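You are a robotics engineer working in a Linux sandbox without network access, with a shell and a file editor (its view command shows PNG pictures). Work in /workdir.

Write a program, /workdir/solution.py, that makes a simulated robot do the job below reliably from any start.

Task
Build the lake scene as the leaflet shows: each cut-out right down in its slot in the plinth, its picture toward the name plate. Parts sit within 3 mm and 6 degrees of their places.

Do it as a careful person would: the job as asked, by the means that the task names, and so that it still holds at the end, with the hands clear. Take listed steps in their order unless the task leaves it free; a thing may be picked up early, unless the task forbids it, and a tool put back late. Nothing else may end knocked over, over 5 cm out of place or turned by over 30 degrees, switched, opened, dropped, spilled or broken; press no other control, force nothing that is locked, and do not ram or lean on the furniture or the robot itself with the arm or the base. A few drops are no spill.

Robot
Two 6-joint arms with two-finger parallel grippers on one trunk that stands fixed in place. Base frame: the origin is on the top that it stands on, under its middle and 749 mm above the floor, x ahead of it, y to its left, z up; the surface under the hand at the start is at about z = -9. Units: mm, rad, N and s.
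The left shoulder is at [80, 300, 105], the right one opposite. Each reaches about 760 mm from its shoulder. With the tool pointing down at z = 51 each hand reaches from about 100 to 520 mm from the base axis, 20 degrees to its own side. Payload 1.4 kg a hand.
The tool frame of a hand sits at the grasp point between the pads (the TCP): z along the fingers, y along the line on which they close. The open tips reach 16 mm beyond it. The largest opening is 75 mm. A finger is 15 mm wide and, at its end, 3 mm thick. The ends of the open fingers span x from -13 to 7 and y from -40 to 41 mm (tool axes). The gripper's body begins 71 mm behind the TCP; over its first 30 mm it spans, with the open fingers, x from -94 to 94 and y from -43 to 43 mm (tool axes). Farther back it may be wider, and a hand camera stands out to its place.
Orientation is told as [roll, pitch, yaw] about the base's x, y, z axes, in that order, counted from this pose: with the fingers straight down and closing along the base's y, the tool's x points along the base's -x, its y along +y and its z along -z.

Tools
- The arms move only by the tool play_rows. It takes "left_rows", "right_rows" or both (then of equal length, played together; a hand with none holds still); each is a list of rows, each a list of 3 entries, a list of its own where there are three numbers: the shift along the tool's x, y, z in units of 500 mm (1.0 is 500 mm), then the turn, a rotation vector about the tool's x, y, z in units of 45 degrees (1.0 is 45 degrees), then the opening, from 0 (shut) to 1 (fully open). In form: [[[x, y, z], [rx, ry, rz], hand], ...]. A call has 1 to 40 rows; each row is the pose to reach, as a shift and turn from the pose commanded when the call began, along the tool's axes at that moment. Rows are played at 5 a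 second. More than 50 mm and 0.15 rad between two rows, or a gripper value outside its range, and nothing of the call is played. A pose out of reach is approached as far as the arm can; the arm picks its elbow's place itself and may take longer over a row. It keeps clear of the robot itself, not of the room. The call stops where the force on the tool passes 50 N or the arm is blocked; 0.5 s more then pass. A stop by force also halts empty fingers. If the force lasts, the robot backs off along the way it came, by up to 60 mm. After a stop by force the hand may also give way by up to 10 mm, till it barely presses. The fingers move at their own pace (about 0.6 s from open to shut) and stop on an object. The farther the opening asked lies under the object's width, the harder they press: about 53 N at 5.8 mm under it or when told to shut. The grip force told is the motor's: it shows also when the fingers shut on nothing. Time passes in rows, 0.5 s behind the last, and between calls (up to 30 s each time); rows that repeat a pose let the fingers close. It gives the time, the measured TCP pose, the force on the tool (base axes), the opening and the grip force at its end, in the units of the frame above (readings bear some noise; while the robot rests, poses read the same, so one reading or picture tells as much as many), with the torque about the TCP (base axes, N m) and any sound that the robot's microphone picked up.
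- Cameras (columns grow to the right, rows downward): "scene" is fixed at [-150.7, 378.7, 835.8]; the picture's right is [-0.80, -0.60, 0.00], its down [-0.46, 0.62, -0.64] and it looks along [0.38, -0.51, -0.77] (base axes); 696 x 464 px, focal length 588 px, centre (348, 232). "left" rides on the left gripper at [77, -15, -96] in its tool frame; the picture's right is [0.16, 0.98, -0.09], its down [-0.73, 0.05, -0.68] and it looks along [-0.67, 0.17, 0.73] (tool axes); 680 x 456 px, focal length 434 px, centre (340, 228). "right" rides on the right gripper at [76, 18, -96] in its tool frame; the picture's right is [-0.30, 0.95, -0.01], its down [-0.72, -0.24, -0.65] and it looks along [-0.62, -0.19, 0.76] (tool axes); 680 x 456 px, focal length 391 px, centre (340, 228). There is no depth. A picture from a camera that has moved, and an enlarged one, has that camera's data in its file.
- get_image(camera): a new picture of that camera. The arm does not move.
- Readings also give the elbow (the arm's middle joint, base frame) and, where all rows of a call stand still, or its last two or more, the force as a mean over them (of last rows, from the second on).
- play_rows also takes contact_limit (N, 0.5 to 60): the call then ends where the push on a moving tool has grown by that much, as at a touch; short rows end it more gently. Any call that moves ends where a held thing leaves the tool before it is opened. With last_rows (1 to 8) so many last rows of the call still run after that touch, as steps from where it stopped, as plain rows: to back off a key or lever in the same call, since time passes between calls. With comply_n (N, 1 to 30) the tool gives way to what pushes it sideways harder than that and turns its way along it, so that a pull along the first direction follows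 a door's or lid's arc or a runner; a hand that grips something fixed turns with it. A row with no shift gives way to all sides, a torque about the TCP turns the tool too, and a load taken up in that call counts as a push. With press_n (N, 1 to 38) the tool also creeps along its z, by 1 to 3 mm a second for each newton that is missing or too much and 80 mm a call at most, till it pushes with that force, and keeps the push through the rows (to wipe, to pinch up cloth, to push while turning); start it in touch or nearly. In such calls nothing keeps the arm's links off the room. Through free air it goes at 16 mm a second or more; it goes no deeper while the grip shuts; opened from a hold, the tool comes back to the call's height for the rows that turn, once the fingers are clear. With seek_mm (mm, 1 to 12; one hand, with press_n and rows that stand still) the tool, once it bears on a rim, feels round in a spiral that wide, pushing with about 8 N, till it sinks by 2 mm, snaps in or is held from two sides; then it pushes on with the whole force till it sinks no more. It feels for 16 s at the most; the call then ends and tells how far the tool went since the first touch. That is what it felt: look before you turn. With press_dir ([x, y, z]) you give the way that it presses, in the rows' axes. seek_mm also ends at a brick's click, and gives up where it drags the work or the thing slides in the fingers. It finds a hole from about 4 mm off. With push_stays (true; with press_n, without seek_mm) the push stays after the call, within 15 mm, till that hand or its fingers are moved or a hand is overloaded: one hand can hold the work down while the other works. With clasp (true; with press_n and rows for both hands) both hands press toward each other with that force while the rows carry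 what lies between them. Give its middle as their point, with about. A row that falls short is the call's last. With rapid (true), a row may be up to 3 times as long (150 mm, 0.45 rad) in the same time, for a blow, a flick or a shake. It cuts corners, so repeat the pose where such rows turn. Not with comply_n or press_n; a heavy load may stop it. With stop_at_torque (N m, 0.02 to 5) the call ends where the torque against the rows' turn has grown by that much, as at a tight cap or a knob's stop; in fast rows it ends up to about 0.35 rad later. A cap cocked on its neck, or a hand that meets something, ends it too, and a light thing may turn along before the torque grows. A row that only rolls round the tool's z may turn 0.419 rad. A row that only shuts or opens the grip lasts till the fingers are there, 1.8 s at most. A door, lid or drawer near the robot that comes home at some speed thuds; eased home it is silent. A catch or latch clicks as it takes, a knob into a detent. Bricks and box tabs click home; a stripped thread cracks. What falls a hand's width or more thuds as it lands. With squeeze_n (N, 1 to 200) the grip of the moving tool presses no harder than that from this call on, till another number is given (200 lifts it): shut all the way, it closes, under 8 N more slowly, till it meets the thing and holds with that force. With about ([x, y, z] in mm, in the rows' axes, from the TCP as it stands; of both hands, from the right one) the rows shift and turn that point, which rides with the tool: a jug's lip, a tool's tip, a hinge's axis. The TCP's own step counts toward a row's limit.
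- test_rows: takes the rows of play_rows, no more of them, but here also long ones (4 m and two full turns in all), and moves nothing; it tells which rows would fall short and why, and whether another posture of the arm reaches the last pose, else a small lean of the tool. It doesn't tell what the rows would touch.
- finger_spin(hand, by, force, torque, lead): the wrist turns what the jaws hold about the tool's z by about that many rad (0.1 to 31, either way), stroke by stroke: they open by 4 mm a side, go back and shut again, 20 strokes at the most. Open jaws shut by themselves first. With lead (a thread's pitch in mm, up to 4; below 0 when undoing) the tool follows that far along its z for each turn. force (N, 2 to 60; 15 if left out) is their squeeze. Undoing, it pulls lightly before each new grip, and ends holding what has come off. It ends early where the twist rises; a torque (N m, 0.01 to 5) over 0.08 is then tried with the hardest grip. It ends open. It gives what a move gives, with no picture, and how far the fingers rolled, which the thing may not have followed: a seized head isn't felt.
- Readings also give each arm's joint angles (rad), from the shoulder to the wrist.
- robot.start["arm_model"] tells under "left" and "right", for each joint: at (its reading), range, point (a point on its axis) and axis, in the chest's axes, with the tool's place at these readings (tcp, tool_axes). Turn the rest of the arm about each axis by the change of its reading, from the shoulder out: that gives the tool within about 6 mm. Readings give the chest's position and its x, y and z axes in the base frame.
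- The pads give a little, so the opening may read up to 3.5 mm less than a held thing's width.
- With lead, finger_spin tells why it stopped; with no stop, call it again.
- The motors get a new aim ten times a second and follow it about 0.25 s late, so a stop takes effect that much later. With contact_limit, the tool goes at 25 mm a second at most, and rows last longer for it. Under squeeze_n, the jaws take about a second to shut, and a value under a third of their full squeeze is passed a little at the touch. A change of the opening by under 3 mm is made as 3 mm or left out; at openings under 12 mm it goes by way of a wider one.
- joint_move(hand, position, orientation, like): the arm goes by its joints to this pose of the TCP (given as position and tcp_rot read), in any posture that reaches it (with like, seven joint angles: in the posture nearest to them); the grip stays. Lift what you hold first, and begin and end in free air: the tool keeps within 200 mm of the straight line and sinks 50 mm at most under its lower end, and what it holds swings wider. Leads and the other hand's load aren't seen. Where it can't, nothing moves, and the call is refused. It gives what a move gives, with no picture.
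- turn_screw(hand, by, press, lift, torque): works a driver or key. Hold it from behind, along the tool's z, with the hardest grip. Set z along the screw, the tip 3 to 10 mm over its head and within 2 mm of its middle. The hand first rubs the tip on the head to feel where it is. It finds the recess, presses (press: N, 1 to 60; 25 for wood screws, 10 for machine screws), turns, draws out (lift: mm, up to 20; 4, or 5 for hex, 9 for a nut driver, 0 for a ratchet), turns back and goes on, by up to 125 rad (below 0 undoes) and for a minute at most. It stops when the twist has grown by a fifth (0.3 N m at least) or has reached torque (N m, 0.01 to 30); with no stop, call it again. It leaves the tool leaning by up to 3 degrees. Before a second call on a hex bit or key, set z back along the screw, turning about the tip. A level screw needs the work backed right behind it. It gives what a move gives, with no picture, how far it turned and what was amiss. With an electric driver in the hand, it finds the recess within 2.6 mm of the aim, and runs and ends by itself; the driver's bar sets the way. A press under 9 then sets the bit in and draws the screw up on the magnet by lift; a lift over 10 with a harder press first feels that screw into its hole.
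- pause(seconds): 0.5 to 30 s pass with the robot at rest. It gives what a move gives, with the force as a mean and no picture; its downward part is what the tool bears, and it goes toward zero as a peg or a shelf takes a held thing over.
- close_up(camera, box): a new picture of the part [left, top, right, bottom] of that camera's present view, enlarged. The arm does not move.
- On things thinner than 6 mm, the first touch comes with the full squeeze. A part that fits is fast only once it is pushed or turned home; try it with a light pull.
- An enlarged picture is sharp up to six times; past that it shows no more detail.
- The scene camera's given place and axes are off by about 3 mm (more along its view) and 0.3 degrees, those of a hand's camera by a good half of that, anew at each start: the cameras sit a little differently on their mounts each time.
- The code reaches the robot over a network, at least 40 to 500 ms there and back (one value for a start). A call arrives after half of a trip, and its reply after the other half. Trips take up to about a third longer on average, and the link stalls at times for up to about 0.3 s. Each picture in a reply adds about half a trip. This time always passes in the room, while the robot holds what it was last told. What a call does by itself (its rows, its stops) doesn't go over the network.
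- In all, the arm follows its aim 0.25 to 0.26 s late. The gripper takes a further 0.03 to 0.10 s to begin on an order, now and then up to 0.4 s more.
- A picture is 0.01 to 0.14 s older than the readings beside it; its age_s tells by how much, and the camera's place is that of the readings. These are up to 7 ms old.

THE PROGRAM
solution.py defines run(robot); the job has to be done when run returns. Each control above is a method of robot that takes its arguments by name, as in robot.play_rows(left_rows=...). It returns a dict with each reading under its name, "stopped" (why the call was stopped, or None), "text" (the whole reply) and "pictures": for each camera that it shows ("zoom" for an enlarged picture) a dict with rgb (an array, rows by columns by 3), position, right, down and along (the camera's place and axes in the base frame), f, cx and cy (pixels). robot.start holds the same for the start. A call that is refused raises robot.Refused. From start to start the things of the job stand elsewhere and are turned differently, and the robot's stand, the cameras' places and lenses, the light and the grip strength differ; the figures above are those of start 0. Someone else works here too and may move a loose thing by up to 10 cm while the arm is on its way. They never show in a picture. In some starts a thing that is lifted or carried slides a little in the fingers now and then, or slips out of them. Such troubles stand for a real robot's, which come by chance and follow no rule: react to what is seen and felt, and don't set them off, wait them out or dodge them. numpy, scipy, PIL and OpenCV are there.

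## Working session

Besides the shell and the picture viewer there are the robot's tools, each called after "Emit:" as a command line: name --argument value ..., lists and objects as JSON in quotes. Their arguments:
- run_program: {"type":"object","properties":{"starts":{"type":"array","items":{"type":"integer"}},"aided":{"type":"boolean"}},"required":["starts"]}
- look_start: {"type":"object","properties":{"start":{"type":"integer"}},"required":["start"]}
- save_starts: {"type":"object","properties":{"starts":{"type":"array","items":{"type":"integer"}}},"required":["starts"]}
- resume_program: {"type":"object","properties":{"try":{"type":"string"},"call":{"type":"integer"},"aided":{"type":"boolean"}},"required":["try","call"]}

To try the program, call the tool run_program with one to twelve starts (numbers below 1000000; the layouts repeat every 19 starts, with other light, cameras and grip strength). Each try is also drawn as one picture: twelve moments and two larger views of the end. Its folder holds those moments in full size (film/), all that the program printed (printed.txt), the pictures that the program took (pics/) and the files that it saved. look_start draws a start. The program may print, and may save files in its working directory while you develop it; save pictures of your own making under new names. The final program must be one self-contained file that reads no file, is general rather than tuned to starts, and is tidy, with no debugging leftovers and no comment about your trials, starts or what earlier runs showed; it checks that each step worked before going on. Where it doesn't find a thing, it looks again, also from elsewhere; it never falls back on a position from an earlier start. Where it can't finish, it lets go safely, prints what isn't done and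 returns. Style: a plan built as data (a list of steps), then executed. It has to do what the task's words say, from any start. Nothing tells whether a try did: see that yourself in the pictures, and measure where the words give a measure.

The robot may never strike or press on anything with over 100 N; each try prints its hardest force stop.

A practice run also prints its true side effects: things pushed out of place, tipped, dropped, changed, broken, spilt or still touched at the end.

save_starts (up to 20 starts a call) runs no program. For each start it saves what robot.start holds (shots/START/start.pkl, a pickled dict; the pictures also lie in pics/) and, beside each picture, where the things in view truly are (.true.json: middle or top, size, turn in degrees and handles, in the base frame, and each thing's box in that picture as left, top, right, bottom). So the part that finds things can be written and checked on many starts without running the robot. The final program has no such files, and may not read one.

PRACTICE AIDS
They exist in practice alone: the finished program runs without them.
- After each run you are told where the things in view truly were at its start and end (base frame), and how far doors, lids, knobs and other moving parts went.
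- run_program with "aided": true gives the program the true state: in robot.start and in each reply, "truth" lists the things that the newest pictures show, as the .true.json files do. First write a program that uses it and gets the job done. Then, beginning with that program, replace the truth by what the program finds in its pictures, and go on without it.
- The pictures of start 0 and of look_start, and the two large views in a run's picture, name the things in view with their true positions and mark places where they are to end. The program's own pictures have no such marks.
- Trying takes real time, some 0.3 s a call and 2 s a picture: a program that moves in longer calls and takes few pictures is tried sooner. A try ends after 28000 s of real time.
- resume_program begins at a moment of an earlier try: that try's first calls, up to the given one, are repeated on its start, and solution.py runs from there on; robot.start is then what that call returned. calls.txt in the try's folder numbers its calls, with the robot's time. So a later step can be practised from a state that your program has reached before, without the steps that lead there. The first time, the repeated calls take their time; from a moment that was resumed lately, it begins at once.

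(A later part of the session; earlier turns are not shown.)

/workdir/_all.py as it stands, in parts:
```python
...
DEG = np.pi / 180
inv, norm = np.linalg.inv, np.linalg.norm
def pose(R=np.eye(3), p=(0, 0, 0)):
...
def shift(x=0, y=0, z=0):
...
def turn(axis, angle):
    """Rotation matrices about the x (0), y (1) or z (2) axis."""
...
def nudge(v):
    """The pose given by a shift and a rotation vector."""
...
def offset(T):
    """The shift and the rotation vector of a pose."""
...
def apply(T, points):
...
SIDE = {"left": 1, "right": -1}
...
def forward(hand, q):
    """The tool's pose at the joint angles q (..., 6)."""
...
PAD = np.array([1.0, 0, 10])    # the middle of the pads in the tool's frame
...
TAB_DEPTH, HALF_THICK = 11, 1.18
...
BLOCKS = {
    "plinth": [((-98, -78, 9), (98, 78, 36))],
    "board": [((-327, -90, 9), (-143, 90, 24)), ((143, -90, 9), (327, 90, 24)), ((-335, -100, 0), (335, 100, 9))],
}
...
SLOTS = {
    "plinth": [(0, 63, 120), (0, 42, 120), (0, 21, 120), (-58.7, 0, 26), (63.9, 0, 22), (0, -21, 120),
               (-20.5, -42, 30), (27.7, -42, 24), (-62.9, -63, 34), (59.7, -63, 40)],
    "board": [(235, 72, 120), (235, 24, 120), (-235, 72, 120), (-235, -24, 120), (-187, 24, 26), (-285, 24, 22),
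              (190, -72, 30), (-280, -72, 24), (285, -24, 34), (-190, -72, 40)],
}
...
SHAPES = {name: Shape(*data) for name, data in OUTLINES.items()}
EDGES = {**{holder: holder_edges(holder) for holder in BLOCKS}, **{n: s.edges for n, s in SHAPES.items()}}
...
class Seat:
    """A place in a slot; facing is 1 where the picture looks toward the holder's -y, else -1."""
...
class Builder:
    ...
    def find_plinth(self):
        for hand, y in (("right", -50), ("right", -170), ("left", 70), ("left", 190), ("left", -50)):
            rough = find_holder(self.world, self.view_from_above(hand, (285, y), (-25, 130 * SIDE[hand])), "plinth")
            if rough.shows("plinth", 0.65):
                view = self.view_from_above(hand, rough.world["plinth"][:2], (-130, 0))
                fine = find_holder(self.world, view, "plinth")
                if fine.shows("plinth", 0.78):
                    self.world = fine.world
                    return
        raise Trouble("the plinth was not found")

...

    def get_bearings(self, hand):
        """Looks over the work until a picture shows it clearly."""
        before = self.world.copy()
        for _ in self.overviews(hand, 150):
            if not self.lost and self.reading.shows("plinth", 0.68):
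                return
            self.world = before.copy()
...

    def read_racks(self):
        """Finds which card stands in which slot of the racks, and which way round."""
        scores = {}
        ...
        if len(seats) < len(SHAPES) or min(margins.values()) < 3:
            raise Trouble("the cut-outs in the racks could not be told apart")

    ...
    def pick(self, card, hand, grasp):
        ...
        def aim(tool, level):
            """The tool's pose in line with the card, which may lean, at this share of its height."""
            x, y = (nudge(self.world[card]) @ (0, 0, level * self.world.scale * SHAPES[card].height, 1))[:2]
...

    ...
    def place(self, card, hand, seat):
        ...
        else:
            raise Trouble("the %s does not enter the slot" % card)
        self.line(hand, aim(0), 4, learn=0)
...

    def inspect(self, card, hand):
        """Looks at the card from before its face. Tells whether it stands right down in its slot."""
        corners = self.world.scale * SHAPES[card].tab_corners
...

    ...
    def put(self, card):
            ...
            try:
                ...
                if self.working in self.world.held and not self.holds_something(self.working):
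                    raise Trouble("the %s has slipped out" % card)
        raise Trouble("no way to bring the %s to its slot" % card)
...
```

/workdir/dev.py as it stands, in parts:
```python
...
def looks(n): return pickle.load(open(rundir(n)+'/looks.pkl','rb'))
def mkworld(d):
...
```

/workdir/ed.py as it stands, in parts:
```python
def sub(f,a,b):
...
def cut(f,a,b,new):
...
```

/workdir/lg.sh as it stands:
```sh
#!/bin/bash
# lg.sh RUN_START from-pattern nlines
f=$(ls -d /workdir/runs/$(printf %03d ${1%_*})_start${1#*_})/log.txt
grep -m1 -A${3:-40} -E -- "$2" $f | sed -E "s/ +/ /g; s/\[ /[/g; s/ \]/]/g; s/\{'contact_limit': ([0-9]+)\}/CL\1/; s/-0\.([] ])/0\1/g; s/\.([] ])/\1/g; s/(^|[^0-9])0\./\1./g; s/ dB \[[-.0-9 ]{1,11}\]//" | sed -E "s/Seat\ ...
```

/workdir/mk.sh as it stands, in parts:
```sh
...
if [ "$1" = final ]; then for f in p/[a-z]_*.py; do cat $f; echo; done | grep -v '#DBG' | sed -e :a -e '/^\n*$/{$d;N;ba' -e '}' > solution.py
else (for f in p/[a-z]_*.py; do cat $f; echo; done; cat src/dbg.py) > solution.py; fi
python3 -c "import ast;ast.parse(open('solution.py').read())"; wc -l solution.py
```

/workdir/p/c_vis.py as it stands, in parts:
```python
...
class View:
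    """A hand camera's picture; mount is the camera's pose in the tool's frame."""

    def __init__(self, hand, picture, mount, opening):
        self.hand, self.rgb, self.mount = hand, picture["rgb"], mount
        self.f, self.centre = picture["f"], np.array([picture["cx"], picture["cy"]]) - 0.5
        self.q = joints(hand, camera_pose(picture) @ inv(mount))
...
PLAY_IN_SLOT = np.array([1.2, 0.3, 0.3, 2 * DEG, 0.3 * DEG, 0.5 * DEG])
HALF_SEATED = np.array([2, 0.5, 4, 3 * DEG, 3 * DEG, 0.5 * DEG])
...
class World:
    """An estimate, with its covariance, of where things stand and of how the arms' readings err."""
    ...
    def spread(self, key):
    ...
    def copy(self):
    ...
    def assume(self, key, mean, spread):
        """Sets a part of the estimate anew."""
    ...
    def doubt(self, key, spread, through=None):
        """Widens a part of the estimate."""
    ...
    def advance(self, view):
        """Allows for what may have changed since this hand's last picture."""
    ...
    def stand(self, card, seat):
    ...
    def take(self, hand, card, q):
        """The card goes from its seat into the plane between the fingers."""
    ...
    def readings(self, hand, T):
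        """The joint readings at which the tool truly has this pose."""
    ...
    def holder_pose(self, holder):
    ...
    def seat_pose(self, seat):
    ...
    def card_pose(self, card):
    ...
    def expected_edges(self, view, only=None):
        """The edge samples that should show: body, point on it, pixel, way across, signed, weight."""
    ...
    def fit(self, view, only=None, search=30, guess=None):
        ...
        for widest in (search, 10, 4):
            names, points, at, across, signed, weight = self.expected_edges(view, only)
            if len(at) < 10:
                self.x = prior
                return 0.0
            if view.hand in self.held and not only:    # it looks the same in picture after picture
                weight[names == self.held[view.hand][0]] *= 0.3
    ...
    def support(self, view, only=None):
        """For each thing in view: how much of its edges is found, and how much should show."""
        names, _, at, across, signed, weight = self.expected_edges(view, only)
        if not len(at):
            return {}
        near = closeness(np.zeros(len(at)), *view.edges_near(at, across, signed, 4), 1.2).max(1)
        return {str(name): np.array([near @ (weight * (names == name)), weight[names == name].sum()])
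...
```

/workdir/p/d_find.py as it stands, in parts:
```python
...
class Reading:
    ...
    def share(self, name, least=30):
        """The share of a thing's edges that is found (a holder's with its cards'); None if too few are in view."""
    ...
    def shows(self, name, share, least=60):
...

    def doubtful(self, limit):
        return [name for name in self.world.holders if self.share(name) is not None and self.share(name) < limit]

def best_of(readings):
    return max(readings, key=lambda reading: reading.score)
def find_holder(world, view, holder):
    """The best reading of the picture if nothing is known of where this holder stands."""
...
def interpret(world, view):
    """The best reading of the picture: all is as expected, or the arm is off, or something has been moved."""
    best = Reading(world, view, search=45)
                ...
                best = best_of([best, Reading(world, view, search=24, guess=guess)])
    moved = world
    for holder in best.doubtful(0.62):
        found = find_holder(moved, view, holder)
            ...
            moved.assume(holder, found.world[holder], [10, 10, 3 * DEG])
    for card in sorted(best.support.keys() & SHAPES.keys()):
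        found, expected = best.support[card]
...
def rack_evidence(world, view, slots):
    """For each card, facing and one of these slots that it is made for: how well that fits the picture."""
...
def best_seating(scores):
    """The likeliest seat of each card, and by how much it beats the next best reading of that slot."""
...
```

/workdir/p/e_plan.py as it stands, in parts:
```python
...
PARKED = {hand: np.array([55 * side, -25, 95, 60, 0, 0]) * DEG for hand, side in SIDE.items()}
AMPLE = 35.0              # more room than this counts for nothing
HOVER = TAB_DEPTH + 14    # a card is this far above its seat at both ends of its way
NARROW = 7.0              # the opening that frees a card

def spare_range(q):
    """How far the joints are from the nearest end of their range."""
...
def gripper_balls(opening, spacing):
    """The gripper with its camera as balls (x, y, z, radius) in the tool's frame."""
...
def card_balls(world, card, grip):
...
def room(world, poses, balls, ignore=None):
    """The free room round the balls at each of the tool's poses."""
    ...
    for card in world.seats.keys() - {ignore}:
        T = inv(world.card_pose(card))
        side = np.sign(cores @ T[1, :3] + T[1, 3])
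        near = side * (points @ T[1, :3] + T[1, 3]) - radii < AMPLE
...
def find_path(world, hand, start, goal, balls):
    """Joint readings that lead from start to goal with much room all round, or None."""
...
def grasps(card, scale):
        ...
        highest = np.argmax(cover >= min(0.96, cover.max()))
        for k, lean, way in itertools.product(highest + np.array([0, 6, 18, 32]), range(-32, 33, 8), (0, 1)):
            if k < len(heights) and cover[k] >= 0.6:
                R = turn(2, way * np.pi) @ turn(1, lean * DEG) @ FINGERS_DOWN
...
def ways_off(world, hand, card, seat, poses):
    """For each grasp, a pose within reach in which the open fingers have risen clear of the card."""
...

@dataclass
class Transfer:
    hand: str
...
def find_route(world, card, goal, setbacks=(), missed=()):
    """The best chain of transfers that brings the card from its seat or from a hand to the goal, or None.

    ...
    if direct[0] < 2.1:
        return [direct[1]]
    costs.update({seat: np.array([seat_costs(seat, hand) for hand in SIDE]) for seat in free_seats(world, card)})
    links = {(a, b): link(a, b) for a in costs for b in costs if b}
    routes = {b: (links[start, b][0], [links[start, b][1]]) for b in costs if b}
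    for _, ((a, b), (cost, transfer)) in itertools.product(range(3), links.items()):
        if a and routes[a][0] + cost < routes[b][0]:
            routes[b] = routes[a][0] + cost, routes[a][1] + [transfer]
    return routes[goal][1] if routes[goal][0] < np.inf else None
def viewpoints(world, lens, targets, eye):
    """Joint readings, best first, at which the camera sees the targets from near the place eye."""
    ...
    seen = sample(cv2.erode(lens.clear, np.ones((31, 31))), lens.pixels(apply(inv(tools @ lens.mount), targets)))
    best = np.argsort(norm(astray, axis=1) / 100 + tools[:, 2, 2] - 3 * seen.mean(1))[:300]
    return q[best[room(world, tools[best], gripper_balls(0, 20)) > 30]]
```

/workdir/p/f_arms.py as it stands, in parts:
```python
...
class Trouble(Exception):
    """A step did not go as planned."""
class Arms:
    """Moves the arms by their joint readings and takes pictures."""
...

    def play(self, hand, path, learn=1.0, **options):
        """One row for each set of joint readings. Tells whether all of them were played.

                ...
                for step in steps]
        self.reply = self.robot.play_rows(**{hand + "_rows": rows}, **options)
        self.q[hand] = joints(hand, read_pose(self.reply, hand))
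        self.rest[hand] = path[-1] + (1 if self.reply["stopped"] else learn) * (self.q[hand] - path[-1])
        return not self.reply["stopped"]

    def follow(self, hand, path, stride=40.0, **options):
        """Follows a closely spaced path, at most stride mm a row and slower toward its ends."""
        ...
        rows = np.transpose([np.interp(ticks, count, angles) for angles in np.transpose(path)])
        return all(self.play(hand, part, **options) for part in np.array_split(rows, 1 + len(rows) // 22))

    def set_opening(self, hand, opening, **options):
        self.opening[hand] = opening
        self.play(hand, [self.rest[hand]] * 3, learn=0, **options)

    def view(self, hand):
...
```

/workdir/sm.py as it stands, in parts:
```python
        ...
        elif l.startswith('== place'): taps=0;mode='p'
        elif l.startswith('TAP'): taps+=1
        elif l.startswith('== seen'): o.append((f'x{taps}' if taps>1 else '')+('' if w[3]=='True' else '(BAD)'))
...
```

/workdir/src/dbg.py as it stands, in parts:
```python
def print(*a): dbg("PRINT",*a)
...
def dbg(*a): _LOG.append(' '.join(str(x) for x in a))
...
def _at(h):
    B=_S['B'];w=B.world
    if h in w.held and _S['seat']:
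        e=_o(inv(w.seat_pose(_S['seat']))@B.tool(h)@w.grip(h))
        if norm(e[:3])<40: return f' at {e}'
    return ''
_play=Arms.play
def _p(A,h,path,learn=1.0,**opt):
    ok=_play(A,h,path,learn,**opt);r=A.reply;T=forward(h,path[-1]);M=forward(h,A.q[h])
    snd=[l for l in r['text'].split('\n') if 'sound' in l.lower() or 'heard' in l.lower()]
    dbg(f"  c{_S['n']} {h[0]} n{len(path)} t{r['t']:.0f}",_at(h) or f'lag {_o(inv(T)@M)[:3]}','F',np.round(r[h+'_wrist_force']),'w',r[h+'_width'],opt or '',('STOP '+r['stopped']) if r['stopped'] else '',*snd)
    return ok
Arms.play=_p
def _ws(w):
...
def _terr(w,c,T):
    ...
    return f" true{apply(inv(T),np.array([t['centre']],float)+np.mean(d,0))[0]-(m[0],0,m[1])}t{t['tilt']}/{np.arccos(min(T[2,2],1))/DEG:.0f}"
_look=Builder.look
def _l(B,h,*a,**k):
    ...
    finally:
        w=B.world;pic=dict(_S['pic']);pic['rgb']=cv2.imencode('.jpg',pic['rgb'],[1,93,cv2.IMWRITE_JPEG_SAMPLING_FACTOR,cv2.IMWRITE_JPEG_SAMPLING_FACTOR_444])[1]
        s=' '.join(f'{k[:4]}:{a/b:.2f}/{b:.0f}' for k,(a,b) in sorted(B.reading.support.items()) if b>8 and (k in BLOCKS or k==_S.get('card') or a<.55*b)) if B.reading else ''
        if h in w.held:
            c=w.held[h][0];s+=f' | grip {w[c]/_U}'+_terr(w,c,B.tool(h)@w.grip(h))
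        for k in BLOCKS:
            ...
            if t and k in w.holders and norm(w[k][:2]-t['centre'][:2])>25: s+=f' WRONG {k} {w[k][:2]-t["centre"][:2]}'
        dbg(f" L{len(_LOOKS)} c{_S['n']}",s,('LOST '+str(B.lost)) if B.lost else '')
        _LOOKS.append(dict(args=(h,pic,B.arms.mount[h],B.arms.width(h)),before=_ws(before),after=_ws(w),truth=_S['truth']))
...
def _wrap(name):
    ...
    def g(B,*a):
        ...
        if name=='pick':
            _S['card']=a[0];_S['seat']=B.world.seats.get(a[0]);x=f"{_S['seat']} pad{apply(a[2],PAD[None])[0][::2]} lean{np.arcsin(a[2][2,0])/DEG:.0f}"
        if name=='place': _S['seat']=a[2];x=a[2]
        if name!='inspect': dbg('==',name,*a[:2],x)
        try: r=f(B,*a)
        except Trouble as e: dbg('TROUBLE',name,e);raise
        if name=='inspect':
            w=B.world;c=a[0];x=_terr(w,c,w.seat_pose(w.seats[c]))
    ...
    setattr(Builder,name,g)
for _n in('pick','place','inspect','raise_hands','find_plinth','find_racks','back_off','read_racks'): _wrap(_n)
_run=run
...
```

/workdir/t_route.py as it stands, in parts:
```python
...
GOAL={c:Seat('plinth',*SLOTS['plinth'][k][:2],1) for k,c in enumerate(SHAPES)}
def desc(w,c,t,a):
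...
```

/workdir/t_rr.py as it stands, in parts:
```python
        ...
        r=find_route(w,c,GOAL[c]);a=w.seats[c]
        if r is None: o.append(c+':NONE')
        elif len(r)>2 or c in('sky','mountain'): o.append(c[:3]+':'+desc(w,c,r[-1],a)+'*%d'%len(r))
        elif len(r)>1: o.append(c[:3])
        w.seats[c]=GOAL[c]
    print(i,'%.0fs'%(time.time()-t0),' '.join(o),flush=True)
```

View /workdir/pics/m1.png

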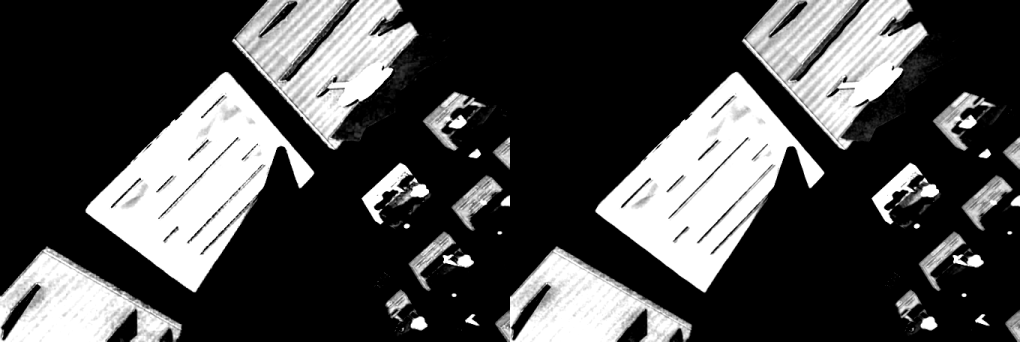

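```bash
cd /workdir && cat > t_a.py <<'E'
from dev import *
for r in'18_5 19_0 19_2 19_3 19_4 19_13 19_16'.split():
    L=looks(r);print(r,'s%.2f'%L[-1]['after']['x'][0],end=' ')
    for c in('sky','mountain','maple','pine'):
        o=[]
        for i,l in enumerate(L):
            w=mkworld(l['after'])
            if c in w.seats and c in l['truth']:
                t=(w.seats[c].holder[0],l['truth'][c]['tilt'])
                e='%.1f'%(w[c][3]/DEG)
                if not o or o[-1][0]!=t: o.append([t,i,e])
                o[-1][2]=e
        print(c[:3],' '.join(f'{t[0]}{t[1]}@{i}({e})' for t,i,e in o if t[0]=='p')[-75:],end=' | ')
    print()
E
python3 t_a.py
```

```text
18_5 s1.00 sky p1@16(1.0) p0@21(-0.2) p3@26(-2.7) | mou p0@26(0.4) | map p0@46(0.0) | pin p0@56(0.0) | 
19_0 s0.93 sky p0@16(-0.2) p3@29(-2.6) p0@88(0.1) | mou p0@25(0.4) | map p0@43(-0.3) | pin p0@52(0.3) | 
19_2 s0.99 sky p0@16(-0.2) p3@25(-3.0) | mou p3@25(3.1) | map p0@52(-0.1) | pin p0@61(-0.1) | 
19_3 s0.95 sky p0@16(-0.2) p3@25(-3.1) | mou p0@25(0.2) | map p0@43(0.2) | pin p0@61(0.0) | 
19_4 s1.00 sky p0@16(-0.0) p3@24(-3.1) | mou p0@25(0.3) | map p0@43(-0.2) p3@103(2.8) | pin p0@53(0.2) p1@61(0.1) p0@63(0.1) | 
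19_13 s0.94 sky p0@16(-0.4) p2@24(-3.0) p3@25(-3.2) | mou p3@25(3.0) p0@116(-0.1) | map p0@43(-0.2) | pin p0@52(0.0) p2@61(-0.0) p3@62(0.0) p2@63(-0.0) p0@64(-0.2) | 
19_16 s0.99 sky p0@16(-0.5) p3@25(-2.8) | mou p3@25(3.1) | map p0@52(-0.0) | pin p0@70(-0.1) | 
```

```bash
cd /workdir && cat > slips.py <<'E'
import sys,glob,re,numpy as np
for d in sorted(glob.glob(f'/workdir/runs/{int(sys.argv[1]):03d}_*')):
    n=0;card=None;seen=set()
    for l in open(d+'/log.txt'):
        if l.startswith('== pick'): card=l.split()[2]
        m=re.search(r'grip \[(.*?)\] true\[(.*?)\]t(\d+)/(\d+)',l)
        if m:
            n+=1;e=np.array(m[2].split(),float);g=np.array(m[1].split(),float)
            if (abs(e).max()>2.3 or abs(int(m[3])-int(m[4]))>1 or abs(g).max()>1.5) and card not in seen: seen.add(card);print(d[-8:],card,re.sub(' +',' ',l.strip())[:170])
E
python3 slips.py 19; ./lg.sh 19_13 ' L99 ' 0; ./lg.sh 19_13 ' L103 ' 0; grep -h -c 'n4.*at \[[^]]*\] F.* \(9\|1[0-9]\)\.\]' runs/019_*/log.txt | tr '\n' ' '; grep -h -o 'w [0-9.]* ' runs/019_*/log.txt | sort | uniq -c | head -14 | tr '\n' ' '; grep -h -i 'sound\|heard' runs/019_*/log.txt | head -3; cat runs/019_start3/printed.txt | head
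```

```text
9_start0 sky L12 c38 boar:0.76/89 plin:0.90/247 sky:0.91/47 | grip [ 0.1 -0. 0. -0. -0. 0. ] true[-1.7 3.7 -1. ]t0/0
9_start0 maple L39 c120 boar:0.82/154 mapl:0.70/63 | grip [ 2.7 0. 1.9 -0. -1.6 0. ] true[-1.6 -0.4 -2. ]t0/2
9_start0 pine L50 c151 boar:0.88/155 pine:0.65/63 plin:0.90/47 reed:0.52/49 | grip [-0.2 -0.1 0. -0. 0. -0. ] true[ 0.5 1.1 -0.4]t2/0
9_start0 reed L84 c257 boar:0.83/103 reed:0.74/14 | grip [-0. -0. -0. 0. -0. -0.] true[ 0.3 -3.7 -0.8]t0/1 dB [ 0.3 -0.8 -0.2]
9_start1 sky L12 c41 boar:0.86/110 plin:0.92/187 sky:0.76/56 | grip [ 0.1 -0. 0. -0. -0. 0. ] true[ 0.2 -3.4 -0.2]t0/0
9_start1 mountain L21 c68 boar:0.93/128 moun:0.96/57 | grip [ 0.1 0. 0. -0. -0. 0. ] true[0.2 3.5 1. ]t0/0
9_start1 hill L33 c106 boar:0.88/52 hill:0.84/37 plin:0.77/164 | grip [-4.2 -0. 9.4 0. 2. 0. ] true[ 3.9 1.7 -9.4]t0/2
_start13 hill L31 c99 boar:0.82/103 hill:0.76/50 moun:0.44/48 plin:0.83/97 | grip [-0. -0.1 -0.1 -0. 0. -0. ] true[2.4 0.3 0.4]t10/10
_start13 lake L66 c301 boar:0.88/162 lake:0.69/43 plin:0.86/61 | grip [ 0.2 -0. -0.1 0. -0. -0. ] true[-1.6 -0.7 0.3]t2/0
9_start2 maple L39 c126 boar:0.93/119 mapl:0.77/53 | grip [-0. 0. 0. 0. 0. -0.] true[-0.1 -2.4 0.3]t0/1
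9_start2 swan L84 c276 boar:0.91/226 swan:0.57/9 | grip [ 0. -0. 0. -0. -0. 0.] true[ 1.1 -2.5 0.2]t1/0
9_start3 swan L93 c304 boar:0.92/144 swan:0.78/15 | grip [-0.1 -0. 0. -0. -0. -0. ] true[-0.7 2.4 -0.4]t1/0
 L99 c411 boar:.42/53 plin:.76/76 swan:.81/8 LOST ['board']
 L103 c422 boar:.43/49 plin:.74/78 swan:.56/19 LOST ['board']
9 67 8 8 10 8 9 0     140 w 0.0      966 w 0.7       86 w 0.9      184 w 1.0      552 w 1.1       97 w 1.2       61 w 1.3      156 w 1.4       67 w 1.5       74 w 1.6       37 w 1.7        5 w 12.0       16 w 12.2        7 w 12.5  
```

```bash
cd /workdir && cat > wd.py <<'E'
import sys,glob,re,collections
for d in sorted(glob.glob(f'/workdir/runs/{int(sys.argv[1]):03d}_*')):
    C={'l':collections.Counter(),'r':collections.Counter()}
    for l in open(d+'/log.txt'):
        m=re.match(r'  c\d+ (\w) .* w ([\d.]+)',l)
        if m and float(m[2])<9: C[m[1]][float(m[2])]+=1
    print(d[-7:],*[f'{h}{[k for k in sorted(c) if c[k]>1]}' for h,c in C.items()])
E
python3 wd.py 19; sed -n '/^class Builder/,/def raise_hands/p' p/g_job.py | head -42
```

```text
_start0 l[0.0] r[0.0, 1.0, 1.1, 1.2, 1.3, 1.4, 1.6, 6.2, 6.7, 6.8, 7.1, 7.7, 7.8, 7.9, 8.0]
_start1 l[0.0, 0.7, 1.1, 6.3] r[0.0, 0.7, 1.5, 7.0, 7.8]
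start13 l[0.0, 0.9, 1.1, 1.3, 1.5, 6.2, 6.4, 6.6, 6.8, 7.7] r[0.0, 0.9, 1.1, 1.3, 1.5, 6.2, 6.6, 6.8, 7.0, 7.7]
start16 l[0.0, 1.2, 1.4, 1.6, 6.2, 6.4, 6.7, 6.9, 7.1] r[0.0, 0.9, 1.2, 1.6, 6.2, 6.9, 7.1, 7.4]
_start2 l[0.0, 1.0, 1.4, 1.7, 6.1, 6.8, 7.1, 8.2] r[0.0, 1.0, 1.4, 1.7, 6.1, 6.5, 6.8, 7.1]
_start3 l[0.0, 1.4, 6.6] r[0.0, 0.9, 1.0, 1.2, 1.4, 1.5, 6.1, 6.5, 6.8, 7.0, 7.1, 7.8]
_start4 l[0.0, 1.0, 1.2, 1.4, 6.0, 6.4, 6.5, 6.8, 7.0] r[0.0, 1.0, 1.6, 1.7, 6.0, 6.1, 7.1, 7.3]
_start8 l[0.0] r[0.0]
class Builder:
    def __init__(self, robot):
        self.arms, self.world = Arms(robot), World()
        self.lens = {hand: View(hand, robot.start["pictures"][hand], self.arms.mount[hand], 0) for hand in SIDE}
        self.working = None    # the hand that is not parked
        self.reading = None    # of the last picture
        self.lost = []         # the holders that it should have shown and did not

    # ---- seeing

    def look(self, hand):
        """Takes a picture and brings the estimate in line with it, if the two can be matched."""
        view = self.arms.view(hand)
        self.world.advance(view)
        if self.world.holders:
            self.reading = interpret(self.world, view)
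            self.lost = self.reading.doubtful(0.5)
            if not self.lost:
                self.world = self.reading.world
        return view

    def watch(self, hand):
        """A look that has to show things where they were."""
        before = self.world
        self.look(hand)
        for holder in BLOCKS:
            if holder in self.lost or norm(before[holder][:2] - self.world[holder][:2]) > 15:
                raise Trouble("the %s is not where it was" % holder)

    def tool(self, hand):
        return self.world.tool(hand, self.arms.q[hand])

    # ---- moving

    def balls(self, hand):
        balls = gripper_balls(max(self.arms.opening[hand], 2), 18)
        if hand in self.world.held:
            return np.vstack([balls, card_balls(self.world, self.world.held[hand][0], self.world.grip(hand))])
        return balls

    def path_to(self, hand, q):
        if self.working not in (None, hand):
```

```bash
cd /workdir && python3 - <<'E'
from ed import *
f='p/c_vis.py'
sub(f,'''        names, _, at, across, signed, weight = self.expected_edges(view, only)
        if not len(at):
            return {}
''','''        names, points, at, across, signed, weight = self.expected_edges(view, only)
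        if not len(at):
            return {}
        weight[np.isin(names, list(BLOCKS)) & (points[:, 2] < 10)] *= 0.3    # edges on the dark board are faint
''')
f='p/d_find.py'
cut(f,'    moved = world\n','    for card in sorted(best','')
sub(f,'"""The best reading of the picture: all is as expected, or the arm is off, or something has been moved."""','"""The best reading of the picture: all is as expected, or the arm is off, or things have shifted a little."""')
f='p/e_plan.py'
sub(f,"        T = inv(world.card_pose(card))\n","        T = inv(world.seat_pose(world.seats[card]))\n")
sub(f,"NARROW = 7.0 ","NARROW = 6.0 ")
cut(f,'    best = np.argsort(norm(astray',None,'''    best = np.argsort(norm(astray, axis=1) / 100 + tools[:, 2, 2] - 3 * seen.mean(1))[:1500]
    return q[best[room(world, tools[best], gripper_balls(0, 20)) > 30]]
''')
f='p/f_arms.py'
sub(f,'''        self.reply = self.robot.play_rows(**{hand + "_rows": rows}, **options)
''','''        try:
            self.reply = self.robot.play_rows(**{hand + "_rows": rows}, **options)
        except self.robot.Refused as refusal:
            raise Trouble("a move was refused: %s" % refusal) from None
''')
sub(f,'''        return not self.reply["stopped"]
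''','''        if self.reply["stopped"]:
            raise Trouble(self.reply["stopped"])
''')
sub(f,"One row for each set of joint readings. Tells whether all of them were played.","Plays one row for each set of joint readings.")
sub(f,'''        return all(self.play(hand, part, **options) for part in np.array_split(rows, 1 + len(rows) // 22))
''','''        for part in np.array_split(rows, 1 + len(rows) // 22):
            self.play(hand, part)
''')
sub(f,"stride=40.0, **options):","stride=40.0):")
sub(f,'''opening, **options):
        self.opening[hand] = opening
        self.play(hand, [self.rest[hand]] * 3, learn=0, **options)''','''opening):
        self.opening[hand] = opening
        self.play(hand, [self.rest[hand]] * 3, learn=0)''')
sub(f,'''    def play(self''','''    def push_from_below(self, hand):
        return self.reply[hand + "_wrist_force"][2]

    def play(self''')
E
cat > p/g_job.py <<'E'

# ---------------------------------------------------------------- hand and eye together

class Pilot:
    """Keeps the estimate up to date and steers the hands by it. One hand works while the other is parked."""

    def __init__(self, robot):
        self.arms, self.world = Arms(robot), World()
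        self.lens = {hand: View(hand, robot.start["pictures"][hand], self.arms.mount[hand], 0) for hand in SIDE}
        self.hand = None       # the one that is not parked
        self.view = None       # its last picture
        self.reading = None    # and what was read from that

    def use(self, hand):
        if self.hand not in (None, hand):
            self.travel(self.path_to(PARKED[self.hand]))
        self.hand = hand

    def tool(self):
        return self.world.tool(self.hand, self.arms.q[self.hand])

    def card_in_hand(self):
        return self.world.held[self.hand][0] if self.hand in self.world.held else None

    def look(self, holder, share=0.5):
        """Takes a picture and learns from it, unless it shows that the holder is not in its place."""
        self.view = self.arms.view(self.hand)
        self.world.advance(self.view)
        if holder not in self.world.holders:
            return False
        self.reading = interpret(self.world, self.view)
        if holder in self.reading.doubtful(share, least=12):
            return False
        self.world = self.reading.world
        return True

    def watch(self, holder):
        if not self.look(holder):
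            raise Trouble("the %s is not where it was" % holder)

    def balls(self):
        balls = gripper_balls(max(self.arms.opening[self.hand], 2), 18)
        if self.card_in_hand():
            return np.vstack([balls, card_balls(self.world, self.card_in_hand(), self.world.grip(self.hand))])
        return balls

    def path_to(self, q):
        if spare_range(q) < -OVERREACH:
            return None
        return find_path(self.world, self.hand, self.arms.q[self.hand], q, self.balls())

    def travel(self, path):
        if path is None:
            raise Trouble("no free way for the %s hand" % self.hand)
        self.arms.follow(self.hand, path)

    def approach(self, holder, aim):
        """Goes to the pose that aim() gives, with a look shortly before it gets there."""
        path = self.path_to(self.world.readings(self.hand, aim()))
        if path is not None:
            places = forward(self.hand, path)[:, :3, 3]
            far = np.flatnonzero(norm(places - places[-1], axis=1) > 45)
            if len(far) > 1:
                self.travel(path[:far[-1] + 1])
                self.watch(holder)
                path = self.path_to(self.world.readings(self.hand, aim()))
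        self.travel(path)
        self.watch(holder)

    def line(self, target, stride, learn=0.6, **options):
        here = self.world.tool(self.hand, self.arms.rest[self.hand])
        way = offset(inv(here) @ target)
        count = 1 + int(max(norm(way[:3]), 150 * norm(way[3:])) / stride)
        path = self.world.readings(self.hand, np.array([here @ nudge(way * (k + 1) / count) for k in range(count)]))
        if spare_range(path).min() < -OVERREACH:
            raise Trouble("out of the %s arm's reach" % self.hand)
        self.arms.play(self.hand, path, learn, **options)

    def settle(self, target, tolerance=(0.8, 1.6)):
        """Brings the fingers, or the held card's tab, to the target: so near across the card and along it."""
        points = np.array([(-30, 0, 0), (30, 0, 0), (0, 0, 30.0)])
        if self.card_in_hand():
            points = apply(self.world.grip(self.hand), SHAPES[self.card_in_hand()].tab_corners)
        for _ in range(4):
            self.line(target, 6)
            if self.tool()[2, 3] > target[2, 3] + 1.5 and self.arms.push_from_below(self.hand) > 15:
                raise Trouble("the %s hand rests on something" % self.hand)
            miss = apply(inv(target) @ self.tool(), points) - points
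            if abs(miss[:, 1]).max() < tolerance[0] and norm(miss[:, ::2], axis=1).max() < tolerance[1]:
                break

    def face(self, targets, eye):
        """Turns the camera to the targets from near the place eye. Tells whether the arm could."""
        for q in viewpoints(self.world, self.lens[self.hand], targets, eye)[:3]:
            path = self.path_to(q)
            if path is not None:
                self.travel(path)
                return True
        return False

    def face_down_on(self, middle, aside, width=110):
        area = np.array([(x, y, 25) for x in (-110, 0, 110) for y in np.linspace(-width, width, 5)])
        return self.face(area + (*middle, 0), np.add(middle, np.multiply(aside, (1, SIDE[self.hand]))).tolist() + [355])

    def overviews(self, width):
        """Pictures of the plinth and so far to both sides of it, from one place after another."""
        for aside in ((-130, 0), (-25, 130), (-110, 110), (-150, -70)):
            if self.face_down_on(self.world["plinth"][:2], aside, width):
                yield self.look("plinth", 0.68)

    def back_off(self):
        """Takes the hand up out of the work, with the card that it may hold."""
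        if not self.card_in_hand() and self.arms.opening[self.hand] < NARROW:
            self.arms.set_opening(self.hand, NARROW)
        rises = shift(z=np.arange(0, 120, 4)) @ self.tool()
        rises = rises[np.minimum.accumulate(spare_range(self.world.readings(self.hand, rises))) > -OVERREACH]
        if len(rises):
            self.line(rises[np.minimum(room(self.world, rises, self.balls()), 12).argmax()], 6)
E
cat > p/h_job.py <<'E'

# ---------------------------------------------------------------- the job

GOALS = {card: Seat("plinth", x, y, 1) for card, (x, y, _) in zip(SHAPES, SLOTS["plinth"])}
# Where a tab is tried, along and across its slot; there is a new look before each group.
SEARCH = [[(0, 0), (0, 0)], [(0, 1.3), (0, -1.3), (3, 0), (-3, 0)],
          [(0, 0), (3, 1), (-3, -1), (3, -1), (-3, 1)], [(0, 2.5), (0, -2.5), (6, 0), (-6, 0)]]


class Builder(Pilot):
    def raise_hands(self):
        for hand in SIDE:
            q = self.arms.q
            self.arms.follow(hand, np.linspace(q[hand], q[hand] - (0, 28 * DEG, 0, 0, 0, 0), 30))
            self.arms.opening[hand] = 0
            self.arms.follow(hand, np.linspace(q[hand], PARKED[hand], 60))

    def find_plinth(self):
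        def find(middle, aside, share):
            if self.face_down_on(middle, aside):
                self.look("plinth")
                reading = find_holder(self.world, self.view, "plinth")
                return reading.shows("plinth", share) and reading.world

        for hand, y in (("right", -50), ("right", -170), ("left", 70), ("left", 190), ("left", -50)):
            self.use(hand)
            rough = find((285, y), (-25, 130), 0.65)
            fine = rough and find(rough["plinth"][:2], (-130, 0), 0.78)
            if fine:
                self.world = fine
                return
        raise Trouble("the plinth was not found")

    def get_bearings(self):
        """Looks over the work until a picture shows both the plinth and the racks; seeks what is not in its place."""
        before = self.world.copy()
        for plinth_in_place in self.overviews(240):
            reading = self.reading
            if not plinth_in_place:
                reading = best_of([reading, find_holder(self.world, self.view, "plinth")])
            if not reading.shows("board", 0.6):
                reading = find_holder(reading.world, self.view, "board")
            if reading.shows("plinth", 0.62) and reading.shows("board", 0.52):
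                self.world = reading.world
                return
            self.world = before.copy()
        raise Trouble("the %s hand's camera does not find the plinth and the racks" % self.hand)

    def read_racks(self):
        """Finds which card stands in which slot of the racks, and which way round."""
        scores, margins = {}, {}
        for hand in sorted(SIDE, key=lambda hand: hand != self.hand):
            if hand != self.hand:
                self.use(hand)
                self.get_bearings()
            slots = unsure = [slot for slot in SLOTS["board"] if slot[0] * SIDE[hand] < 0]
            pictures = 0
            for inward, y, z in ((110, -140, 260), (110, 130, 270), (-110, -140, 230), (0, -190, 230),
                                 (0, 100, 260), (150, -170, 200), (-90, 110, 260)):
                board, s = self.world.holder_pose("board"), self.world.scale
                targets = np.array([(x + k * tab / 2, y, 50) for x, y, tab in unsure for k in (-1, 0, 1)])
                if not self.face(apply(board, s * targets), (board @ (SIDE[hand] * (inward - 235 * s), y, z, 1))[:3]):
                    continue
                if not self.look("board", 0.3):
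                    self.get_bearings()
                    continue
                for _ in range(2):
                    new = rack_evidence(self.world, self.view, slots)
                    total = scores | {key: scores.get(key, 0) + score for key, score in new.items()}
                    seats, margins = best_seating(total)
                    if seats == self.world.seats:
                        break
                    self.world.seats = {}
                    for card, seat in seats.items():
                        self.world.stand(card, seat)
                scores, pictures = total, pictures + 1
                sure = {(seat.x, seat.y) for card, seat in seats.items() if margins[card] > 10 and pictures > 1}
                unsure = [slot for slot in slots if slot[:2] not in sure]
                if not unsure:
                    break
        if len(margins) < len(SHAPES) or min(margins.values()) < 3:
            raise Trouble("the cut-outs in the racks could not be told apart")

    def opening_at(self, tool, card):
        """As wide an opening as there is room for beside the card."""
        return NARROW + np.clip(2 * (room(self.world, tool, gripper_balls(NARROW, 8), ignore=card) - 4), 0, 12)

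    def check_hold(self, card):
        width = self.arms.width(self.hand)
        if width > 3.5 or width < 0.5 and not self.reading.shows(card, 0.6, least=8):
            raise Trouble("the %s is not between the fingers" % card)

    def grip(self, card, grasp):
        """Shuts the fingers on a standing card, which sets it upright."""
        def aim(tool, level):
            """The tool's pose in line with the card, which may lean, at this share of its height."""
            x, y = (nudge(self.world[card]) @ (0, 0, level * self.world.scale * SHAPES[card].height, 1))[:2]
            return self.world.seat_pose(seat) @ shift(x, y) @ tool

        seat = self.world.seats[card]
        above = ways_off(self.world, self.hand, card, seat, grasp[None])[0]
        self.arms.opening[self.hand] = self.opening_at(aim(grasp, 0), card) + 2
        self.approach(seat.holder, lambda: aim(above, 1))
        self.settle(aim(above, 1), (1.2, 2.5))
        self.line(aim(grasp, 0.8), 5, contact_limit=25)
        self.watch(seat.holder)
        self.settle(aim(grasp, 0))
        self.arms.set_opening(self.hand, 0)
        self.world.assume(card, self.world[card] * (1, 0, 1, 0, 1, 0),
                          np.where([1, 0, 1, 0, 1, 0], self.world.spread(card), PLAY_IN_SLOT))
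        self.watch(seat.holder)
        self.check_hold(card)

    def release(self, card, grasp):
        """Opens the fingers and draws them off the standing card."""
        seat = self.world.seats[card]
        aside = (inv(self.world.seat_pose(seat)) @ self.tool())[1, 3]
        self.arms.set_opening(self.hand, self.opening_at(self.tool(), card))
        above = ways_off(self.world, self.hand, card, seat, grasp[None])[0]
        self.line(self.world.seat_pose(seat) @ shift(y=aside) @ above, 6)

    def pick(self, card, grasp):
        holder = self.world.seats[card].holder
        self.grip(card, grasp)
        self.world.take(self.hand, card, self.arms.q[self.hand])
        self.line(shift(z=HOVER) @ self.tool(), 4)
        self.world.doubt(holder, [1, 1, 0.5 * DEG])
        self.watch(holder)
        self.check_hold(card)

    def place(self, card, seat):
        def aim(height, x=0, y=0):
            return self.world.seat_pose(seat) @ shift(x, y, height) @ lean @ inv(self.world.grip(self.hand))

        def height():
            return (inv(self.world.seat_pose(seat)) @ self.tool() @ self.world.grip(self.hand))[2, 3]

        def enters(x, y):
            self.settle(aim(rim + 3, x, y))
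            self.line(aim(rim - 4.5, x, y), 2, learn=0)
            if height() < rim - 1.2:
                self.line(aim(-3.5), 3, learn=0)
                if height() < 2.5:
                    return True
            self.line(aim(rim + 6, x, y), 5, learn=0)
            return False

        rim = self.world.scale * TAB_DEPTH
        lean = lean_for_room(self.world, seat, inv(self.world.grip(self.hand)))
        self.approach(seat.holder, lambda: aim(HOVER))
        for offsets in SEARCH:
            self.settle(aim(rim + 6), (1.5, 3))
            self.watch(seat.holder)
            self.check_hold(card)
            entered = any(enters(x, y) for x, y in offsets)
            self.world.doubt(seat.holder, [1.5, 1.5, 0.7 * DEG])
            if entered:
                self.line(aim(-0.5), 4, learn=0)
                grasp = inv(self.world.grip(self.hand))
                self.world.stand(card, seat)
                return self.release(card, grasp)
        raise Trouble("the %s does not enter the slot" % card)

    def is_down(self, card):
        """Looks at the card from before its face. Tells whether it stands right down in its slot."""
        corners, doubts = self.world.scale * SHAPES[card].tab_corners, 0
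        for eye in ((0, -140, 220), (-80, -100, 210), (80, -100, 210), (0, -60, 260), (0, 110, 260)):
            seat = self.world.seat_pose(self.world.seats[card])
            if doubts < 3 and self.face(apply(seat, self.world.scale * EDGES[card][::7, 0]), (seat @ (*eye, 1))[:3]):
                self.world.assume(card, 0, HALF_SEATED)
                if not self.look(self.world.seats[card].holder):
                    self.get_bearings()
                    continue
                lifted = (apply(nudge(self.world[card]), corners) - corners)[:, 2].max()
                if self.reading.shows(card, 0.5, least=15) and lifted < 2.2:
                    self.world.assume(card, self.world[card] * (1, 1, 0, 1, 0, 0), PLAY_IN_SLOT / 2)
                    return True
                doubts += 1
        return False

    def put(self, card):
        """Brings the card into its slot, by way of other slots where one grip does not do."""
        setbacks, missed, attempt = [], [], None
        for _ in range(20):
            try:
                if attempt:
                    setbacks.append(attempt)
                    self.back_off()
                    self.get_bearings()
                transfer = find_route(self.world, card, GOALS[card], setbacks, missed)
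                if transfer is None or len(setbacks) > 5:
                    break
                self.use(transfer.hand)
                attempt = self.world.seats.get(card, transfer.target), transfer.hand, transfer.grasp
                if card in self.world.seats:
                    missed = []
                    self.pick(card, transfer.grasp)
                else:
                    missed.append(transfer.target)
                    self.place(card, transfer.target)
                    if self.is_down(card) and transfer.target == GOALS[card]:
                        return
                attempt = None
            except Trouble as trouble:
                print("%s: %s" % (card, trouble))
                if self.card_in_hand() and self.arms.width(self.hand) < 0.3:
                    raise Trouble("the %s has slipped out" % card)
        raise Trouble("the %s could not be brought into its slot" % card)

    def straighten(self, card):
        """A tall card can tip over in its slot by so much that its middle is out of place."""
        middle = self.world.scale * np.array([[0, 0, (SHAPES[card].height - TAB_DEPTH) / 2]])
        for limit in (2.4, 2.6, 2.9):
            if not self.is_down(card):
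                self.put(card)
            if norm(apply(nudge(self.world[card]), middle) - middle) < limit:
                return
            transfer = find_route(self.world, card, GOALS[card])
            if transfer:
                self.use(transfer.hand)
                self.grip(card, transfer.grasp)
                self.release(card, transfer.grasp)
        raise Trouble("the %s keeps leaning" % card)

    def withdraw(self):
        self.use(None)


PLAN = ([("raise_hands",), ("find_plinth",), ("get_bearings",), ("read_racks",)]
        + [("put", card) for card in SHAPES]
        + [("straighten", card) for card in ("pine", "maple", "mountain", "sky")]
        + [("withdraw",)])


def run(robot):
    builder = Builder(robot)
    for step, *arguments in PLAN:
        getattr(builder, step)(*arguments)
E
python3 - <<'E'
from ed import *
f='p/d_find.py'
cut(f,'    def doubtful(','def best_of','''    def doubtful(self, limit, least=30):
        """The holders that are in view but are not found well enough."""
        shares = {name: self.share(name, least) for name in self.world.holders}
        return [name for name, share in shares.items() if share is not None and share < limit]


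''')
f='p/e_plan.py'
sub(f,"AMPLE = 35.0","OVERREACH = 3 * DEG       # by so much a move may pass these ranges\nAMPLE = 35.0")
sub(f,'''@dataclass
class Transfer''','''def lean_for_room(world, seat, grasp):
    """The least lean, within the slot's play, that keeps the fingers off the neighbouring cards."""
    leans = shift(z=-TAB_DEPTH) @ pose(turn(0, np.array([0, 1, -1, 2, -2, 3, -3]) * 0.75 * DEG)) @ shift(z=TAB_DEPTH)
    return leans[np.minimum(room(world, world.seat_pose(seat) @ leans @ grasp, gripper_balls(NARROW, 8)), 4).argmax()]


@dataclass
class Transfer''')
sub(f,"The best chain of transfers that brings the card from its seat or from a hand to the goal, or None.","The first of the best chain of transfers from the card's seat, or the hand it is in, to the goal; or None.")
sub(f,"return [direct[1]]","return direct[1]")
sub(f,"routes = {b: (links[start, b][0], [links[start, b][1]]) for b in costs if b}","routes = {b: links[start, b] for b in costs if b}")
sub(f,"routes[a][1] + [transfer]","routes[a][1]")
sub(f,"for _, ((a, b), (cost, transfer)) in","for _, ((a, b), (cost, _)) in")
sub(f,"np.array([0, 6, 18, 32]), range(-32, 33, 8), (0, 1)):\n            if k < len(heights)","np.array([-4, 0, 6, 18, 32]), range(-32, 33, 8), (0, 1)):\n            if 0 <= k < len(heights)")
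f='src/dbg.py'
sub(f,"@B.tool(h)@w.grip(h))\n","@B.tool()@w.grip(h))\n")
sub(f,"    if h in w.held and _S['seat']:","    if h in w.held and _S['seat'] and h==B.hand:")
sub(f,"_terr(w,c,B.tool(h)@","_terr(w,c,B.tool()@")
sub(f,"    ok=_play(A,h,path,learn,**opt);r=A.reply;","    try: _play(A,h,path,learn,**opt)\n    finally: _p2(A,h,path,opt)\ndef _p2(A,h,path,opt):\n    r=A.reply;")
sub(f,"    return ok\n","")
cut(f,"_look=Builder.look","        w=B.world;pic","""_line=Pilot.line
def _ln(B,t,stride,*a,**k):
    if stride==2: dbg('TAP')
    return _line(B,t,stride,*a,**k)
Pilot.line=_ln
_look=Builder.look
def _l(B,*a,**k):
    _S['B']=B;before=B.world.copy();h=B.hand;ok=None
    try: ok=_look(B,*a,**k);return ok
    finally:
""")
sub(f,"('LOST '+str(B.lost)) if B.lost else ''","'' if ok or not w.holders else 'LOST '+a[0]")
sub(f,"apply(a[2],PAD[None])[0][::2]} lean{np.arcsin(a[2][2,0])","apply(a[1],PAD[None])[0][::2]} lean{np.arcsin(a[1][2,0])")
sub(f,"_S['seat']=a[2];x=a[2]","_S['seat']=a[1];x=a[1]")
sub(f,"if name!='inspect': dbg('==',name,*a[:2],x)","if name!='is_down': dbg('==',name,*a[:1],B.hand,x)")
sub(f,"if name=='inspect':","if name=='is_down':")
sub(f,"'inspect','raise_hands','find_plinth','find_racks',","'is_down','straighten','release','raise_hands','find_plinth','get_bearings',")
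f='sm.py'
sub(f,"        elif l.startswith('TAP')","        elif l.startswith('== straighten'): mode='s';taps=0\n        elif l.startswith('== release') and mode=='s': o.append(' ^'+w[2][:3])\n        elif l.startswith('TAP')")
f='t_rr.py'
cut(f,"        if r is None","        w.seats[c]=GOAL","""        if r is None: o.append(c+':NONE')
        elif c in('lake','mountain'): o.append(c[:3]+':'+desc(w,c,r,a))
        elif r.target!=GOAL[c]: o.append(c[:3])
""")
E
export OMP_NUM_THREADS=1; (python3 t_rr.py 0 10 > /tmp/a.txt & sleep 2; python3 t_rr.py 1 9 > /tmp/b.txt; wait); cat /tmp/a.txt /tmp/b.txt; ./mk.sh
```

```text
0 3s mou:r(32,73,-8|2) lak:r(8,18,-16|6)
2 10s mou:r(32,77,0|3) map pin lak:r(0,16,-16|6) swa
4 5s mou:r(32,77,8|3) lak:l(-16,17,0|1) ten
6 8s mou:r(0,52,0|28)>b235,72 lak:l(0,16,-16|8) boa
8 9s mou:l(0,52,-24|12)>p0,-21 pin lak:l(8,12,8|5)>b-235,72
10 3s mou:r(32,77,-8|3) lak:l(16,16,-16|4)
12 3s mou:l(32,73,-8|2) lak:l(16,16,-16|5)
14 5s mou:r(32,73,-8|2) lak:l(-8,16,-8|3) ten
16 9s mou:r(32,77,8|3) hil pin lak:l(8,12,8|6)>b-235,72
18 3s mou:r(32,77,-8|3) lak:l(16,16,-16|5)
1 3s mou:r(32,73,-8|2) lak:l(8,18,-16|6)
3 7s mou:r(32,73,-24|2) pin lak:r(0,16,-8|7)>b235,24
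5 4s mou:r(32,77,-32|2) lak:l(16,16,-16|4)
7 2s mou:r(32,77,-16|3) lak:l(8,18,-24|5)
9 3s mou:r(32,77,-16|3) lak:l(0,16,-8|2)
11 6s mou:r(32,77,-8|3) lak:l(8,12,0|6)>b-235,72 ten
13 8s mou:l(8,51,-8|23)>p0,-21 lak:l(8,12,0|6)>b-235,72 ten
15 4s mou:l(32,77,-8|2) lak:l(0,16,-16|8) ten
17 3s mou:l(32,77,-8|3) lak:l(16,16,-16|4)
1447 solution.py
```

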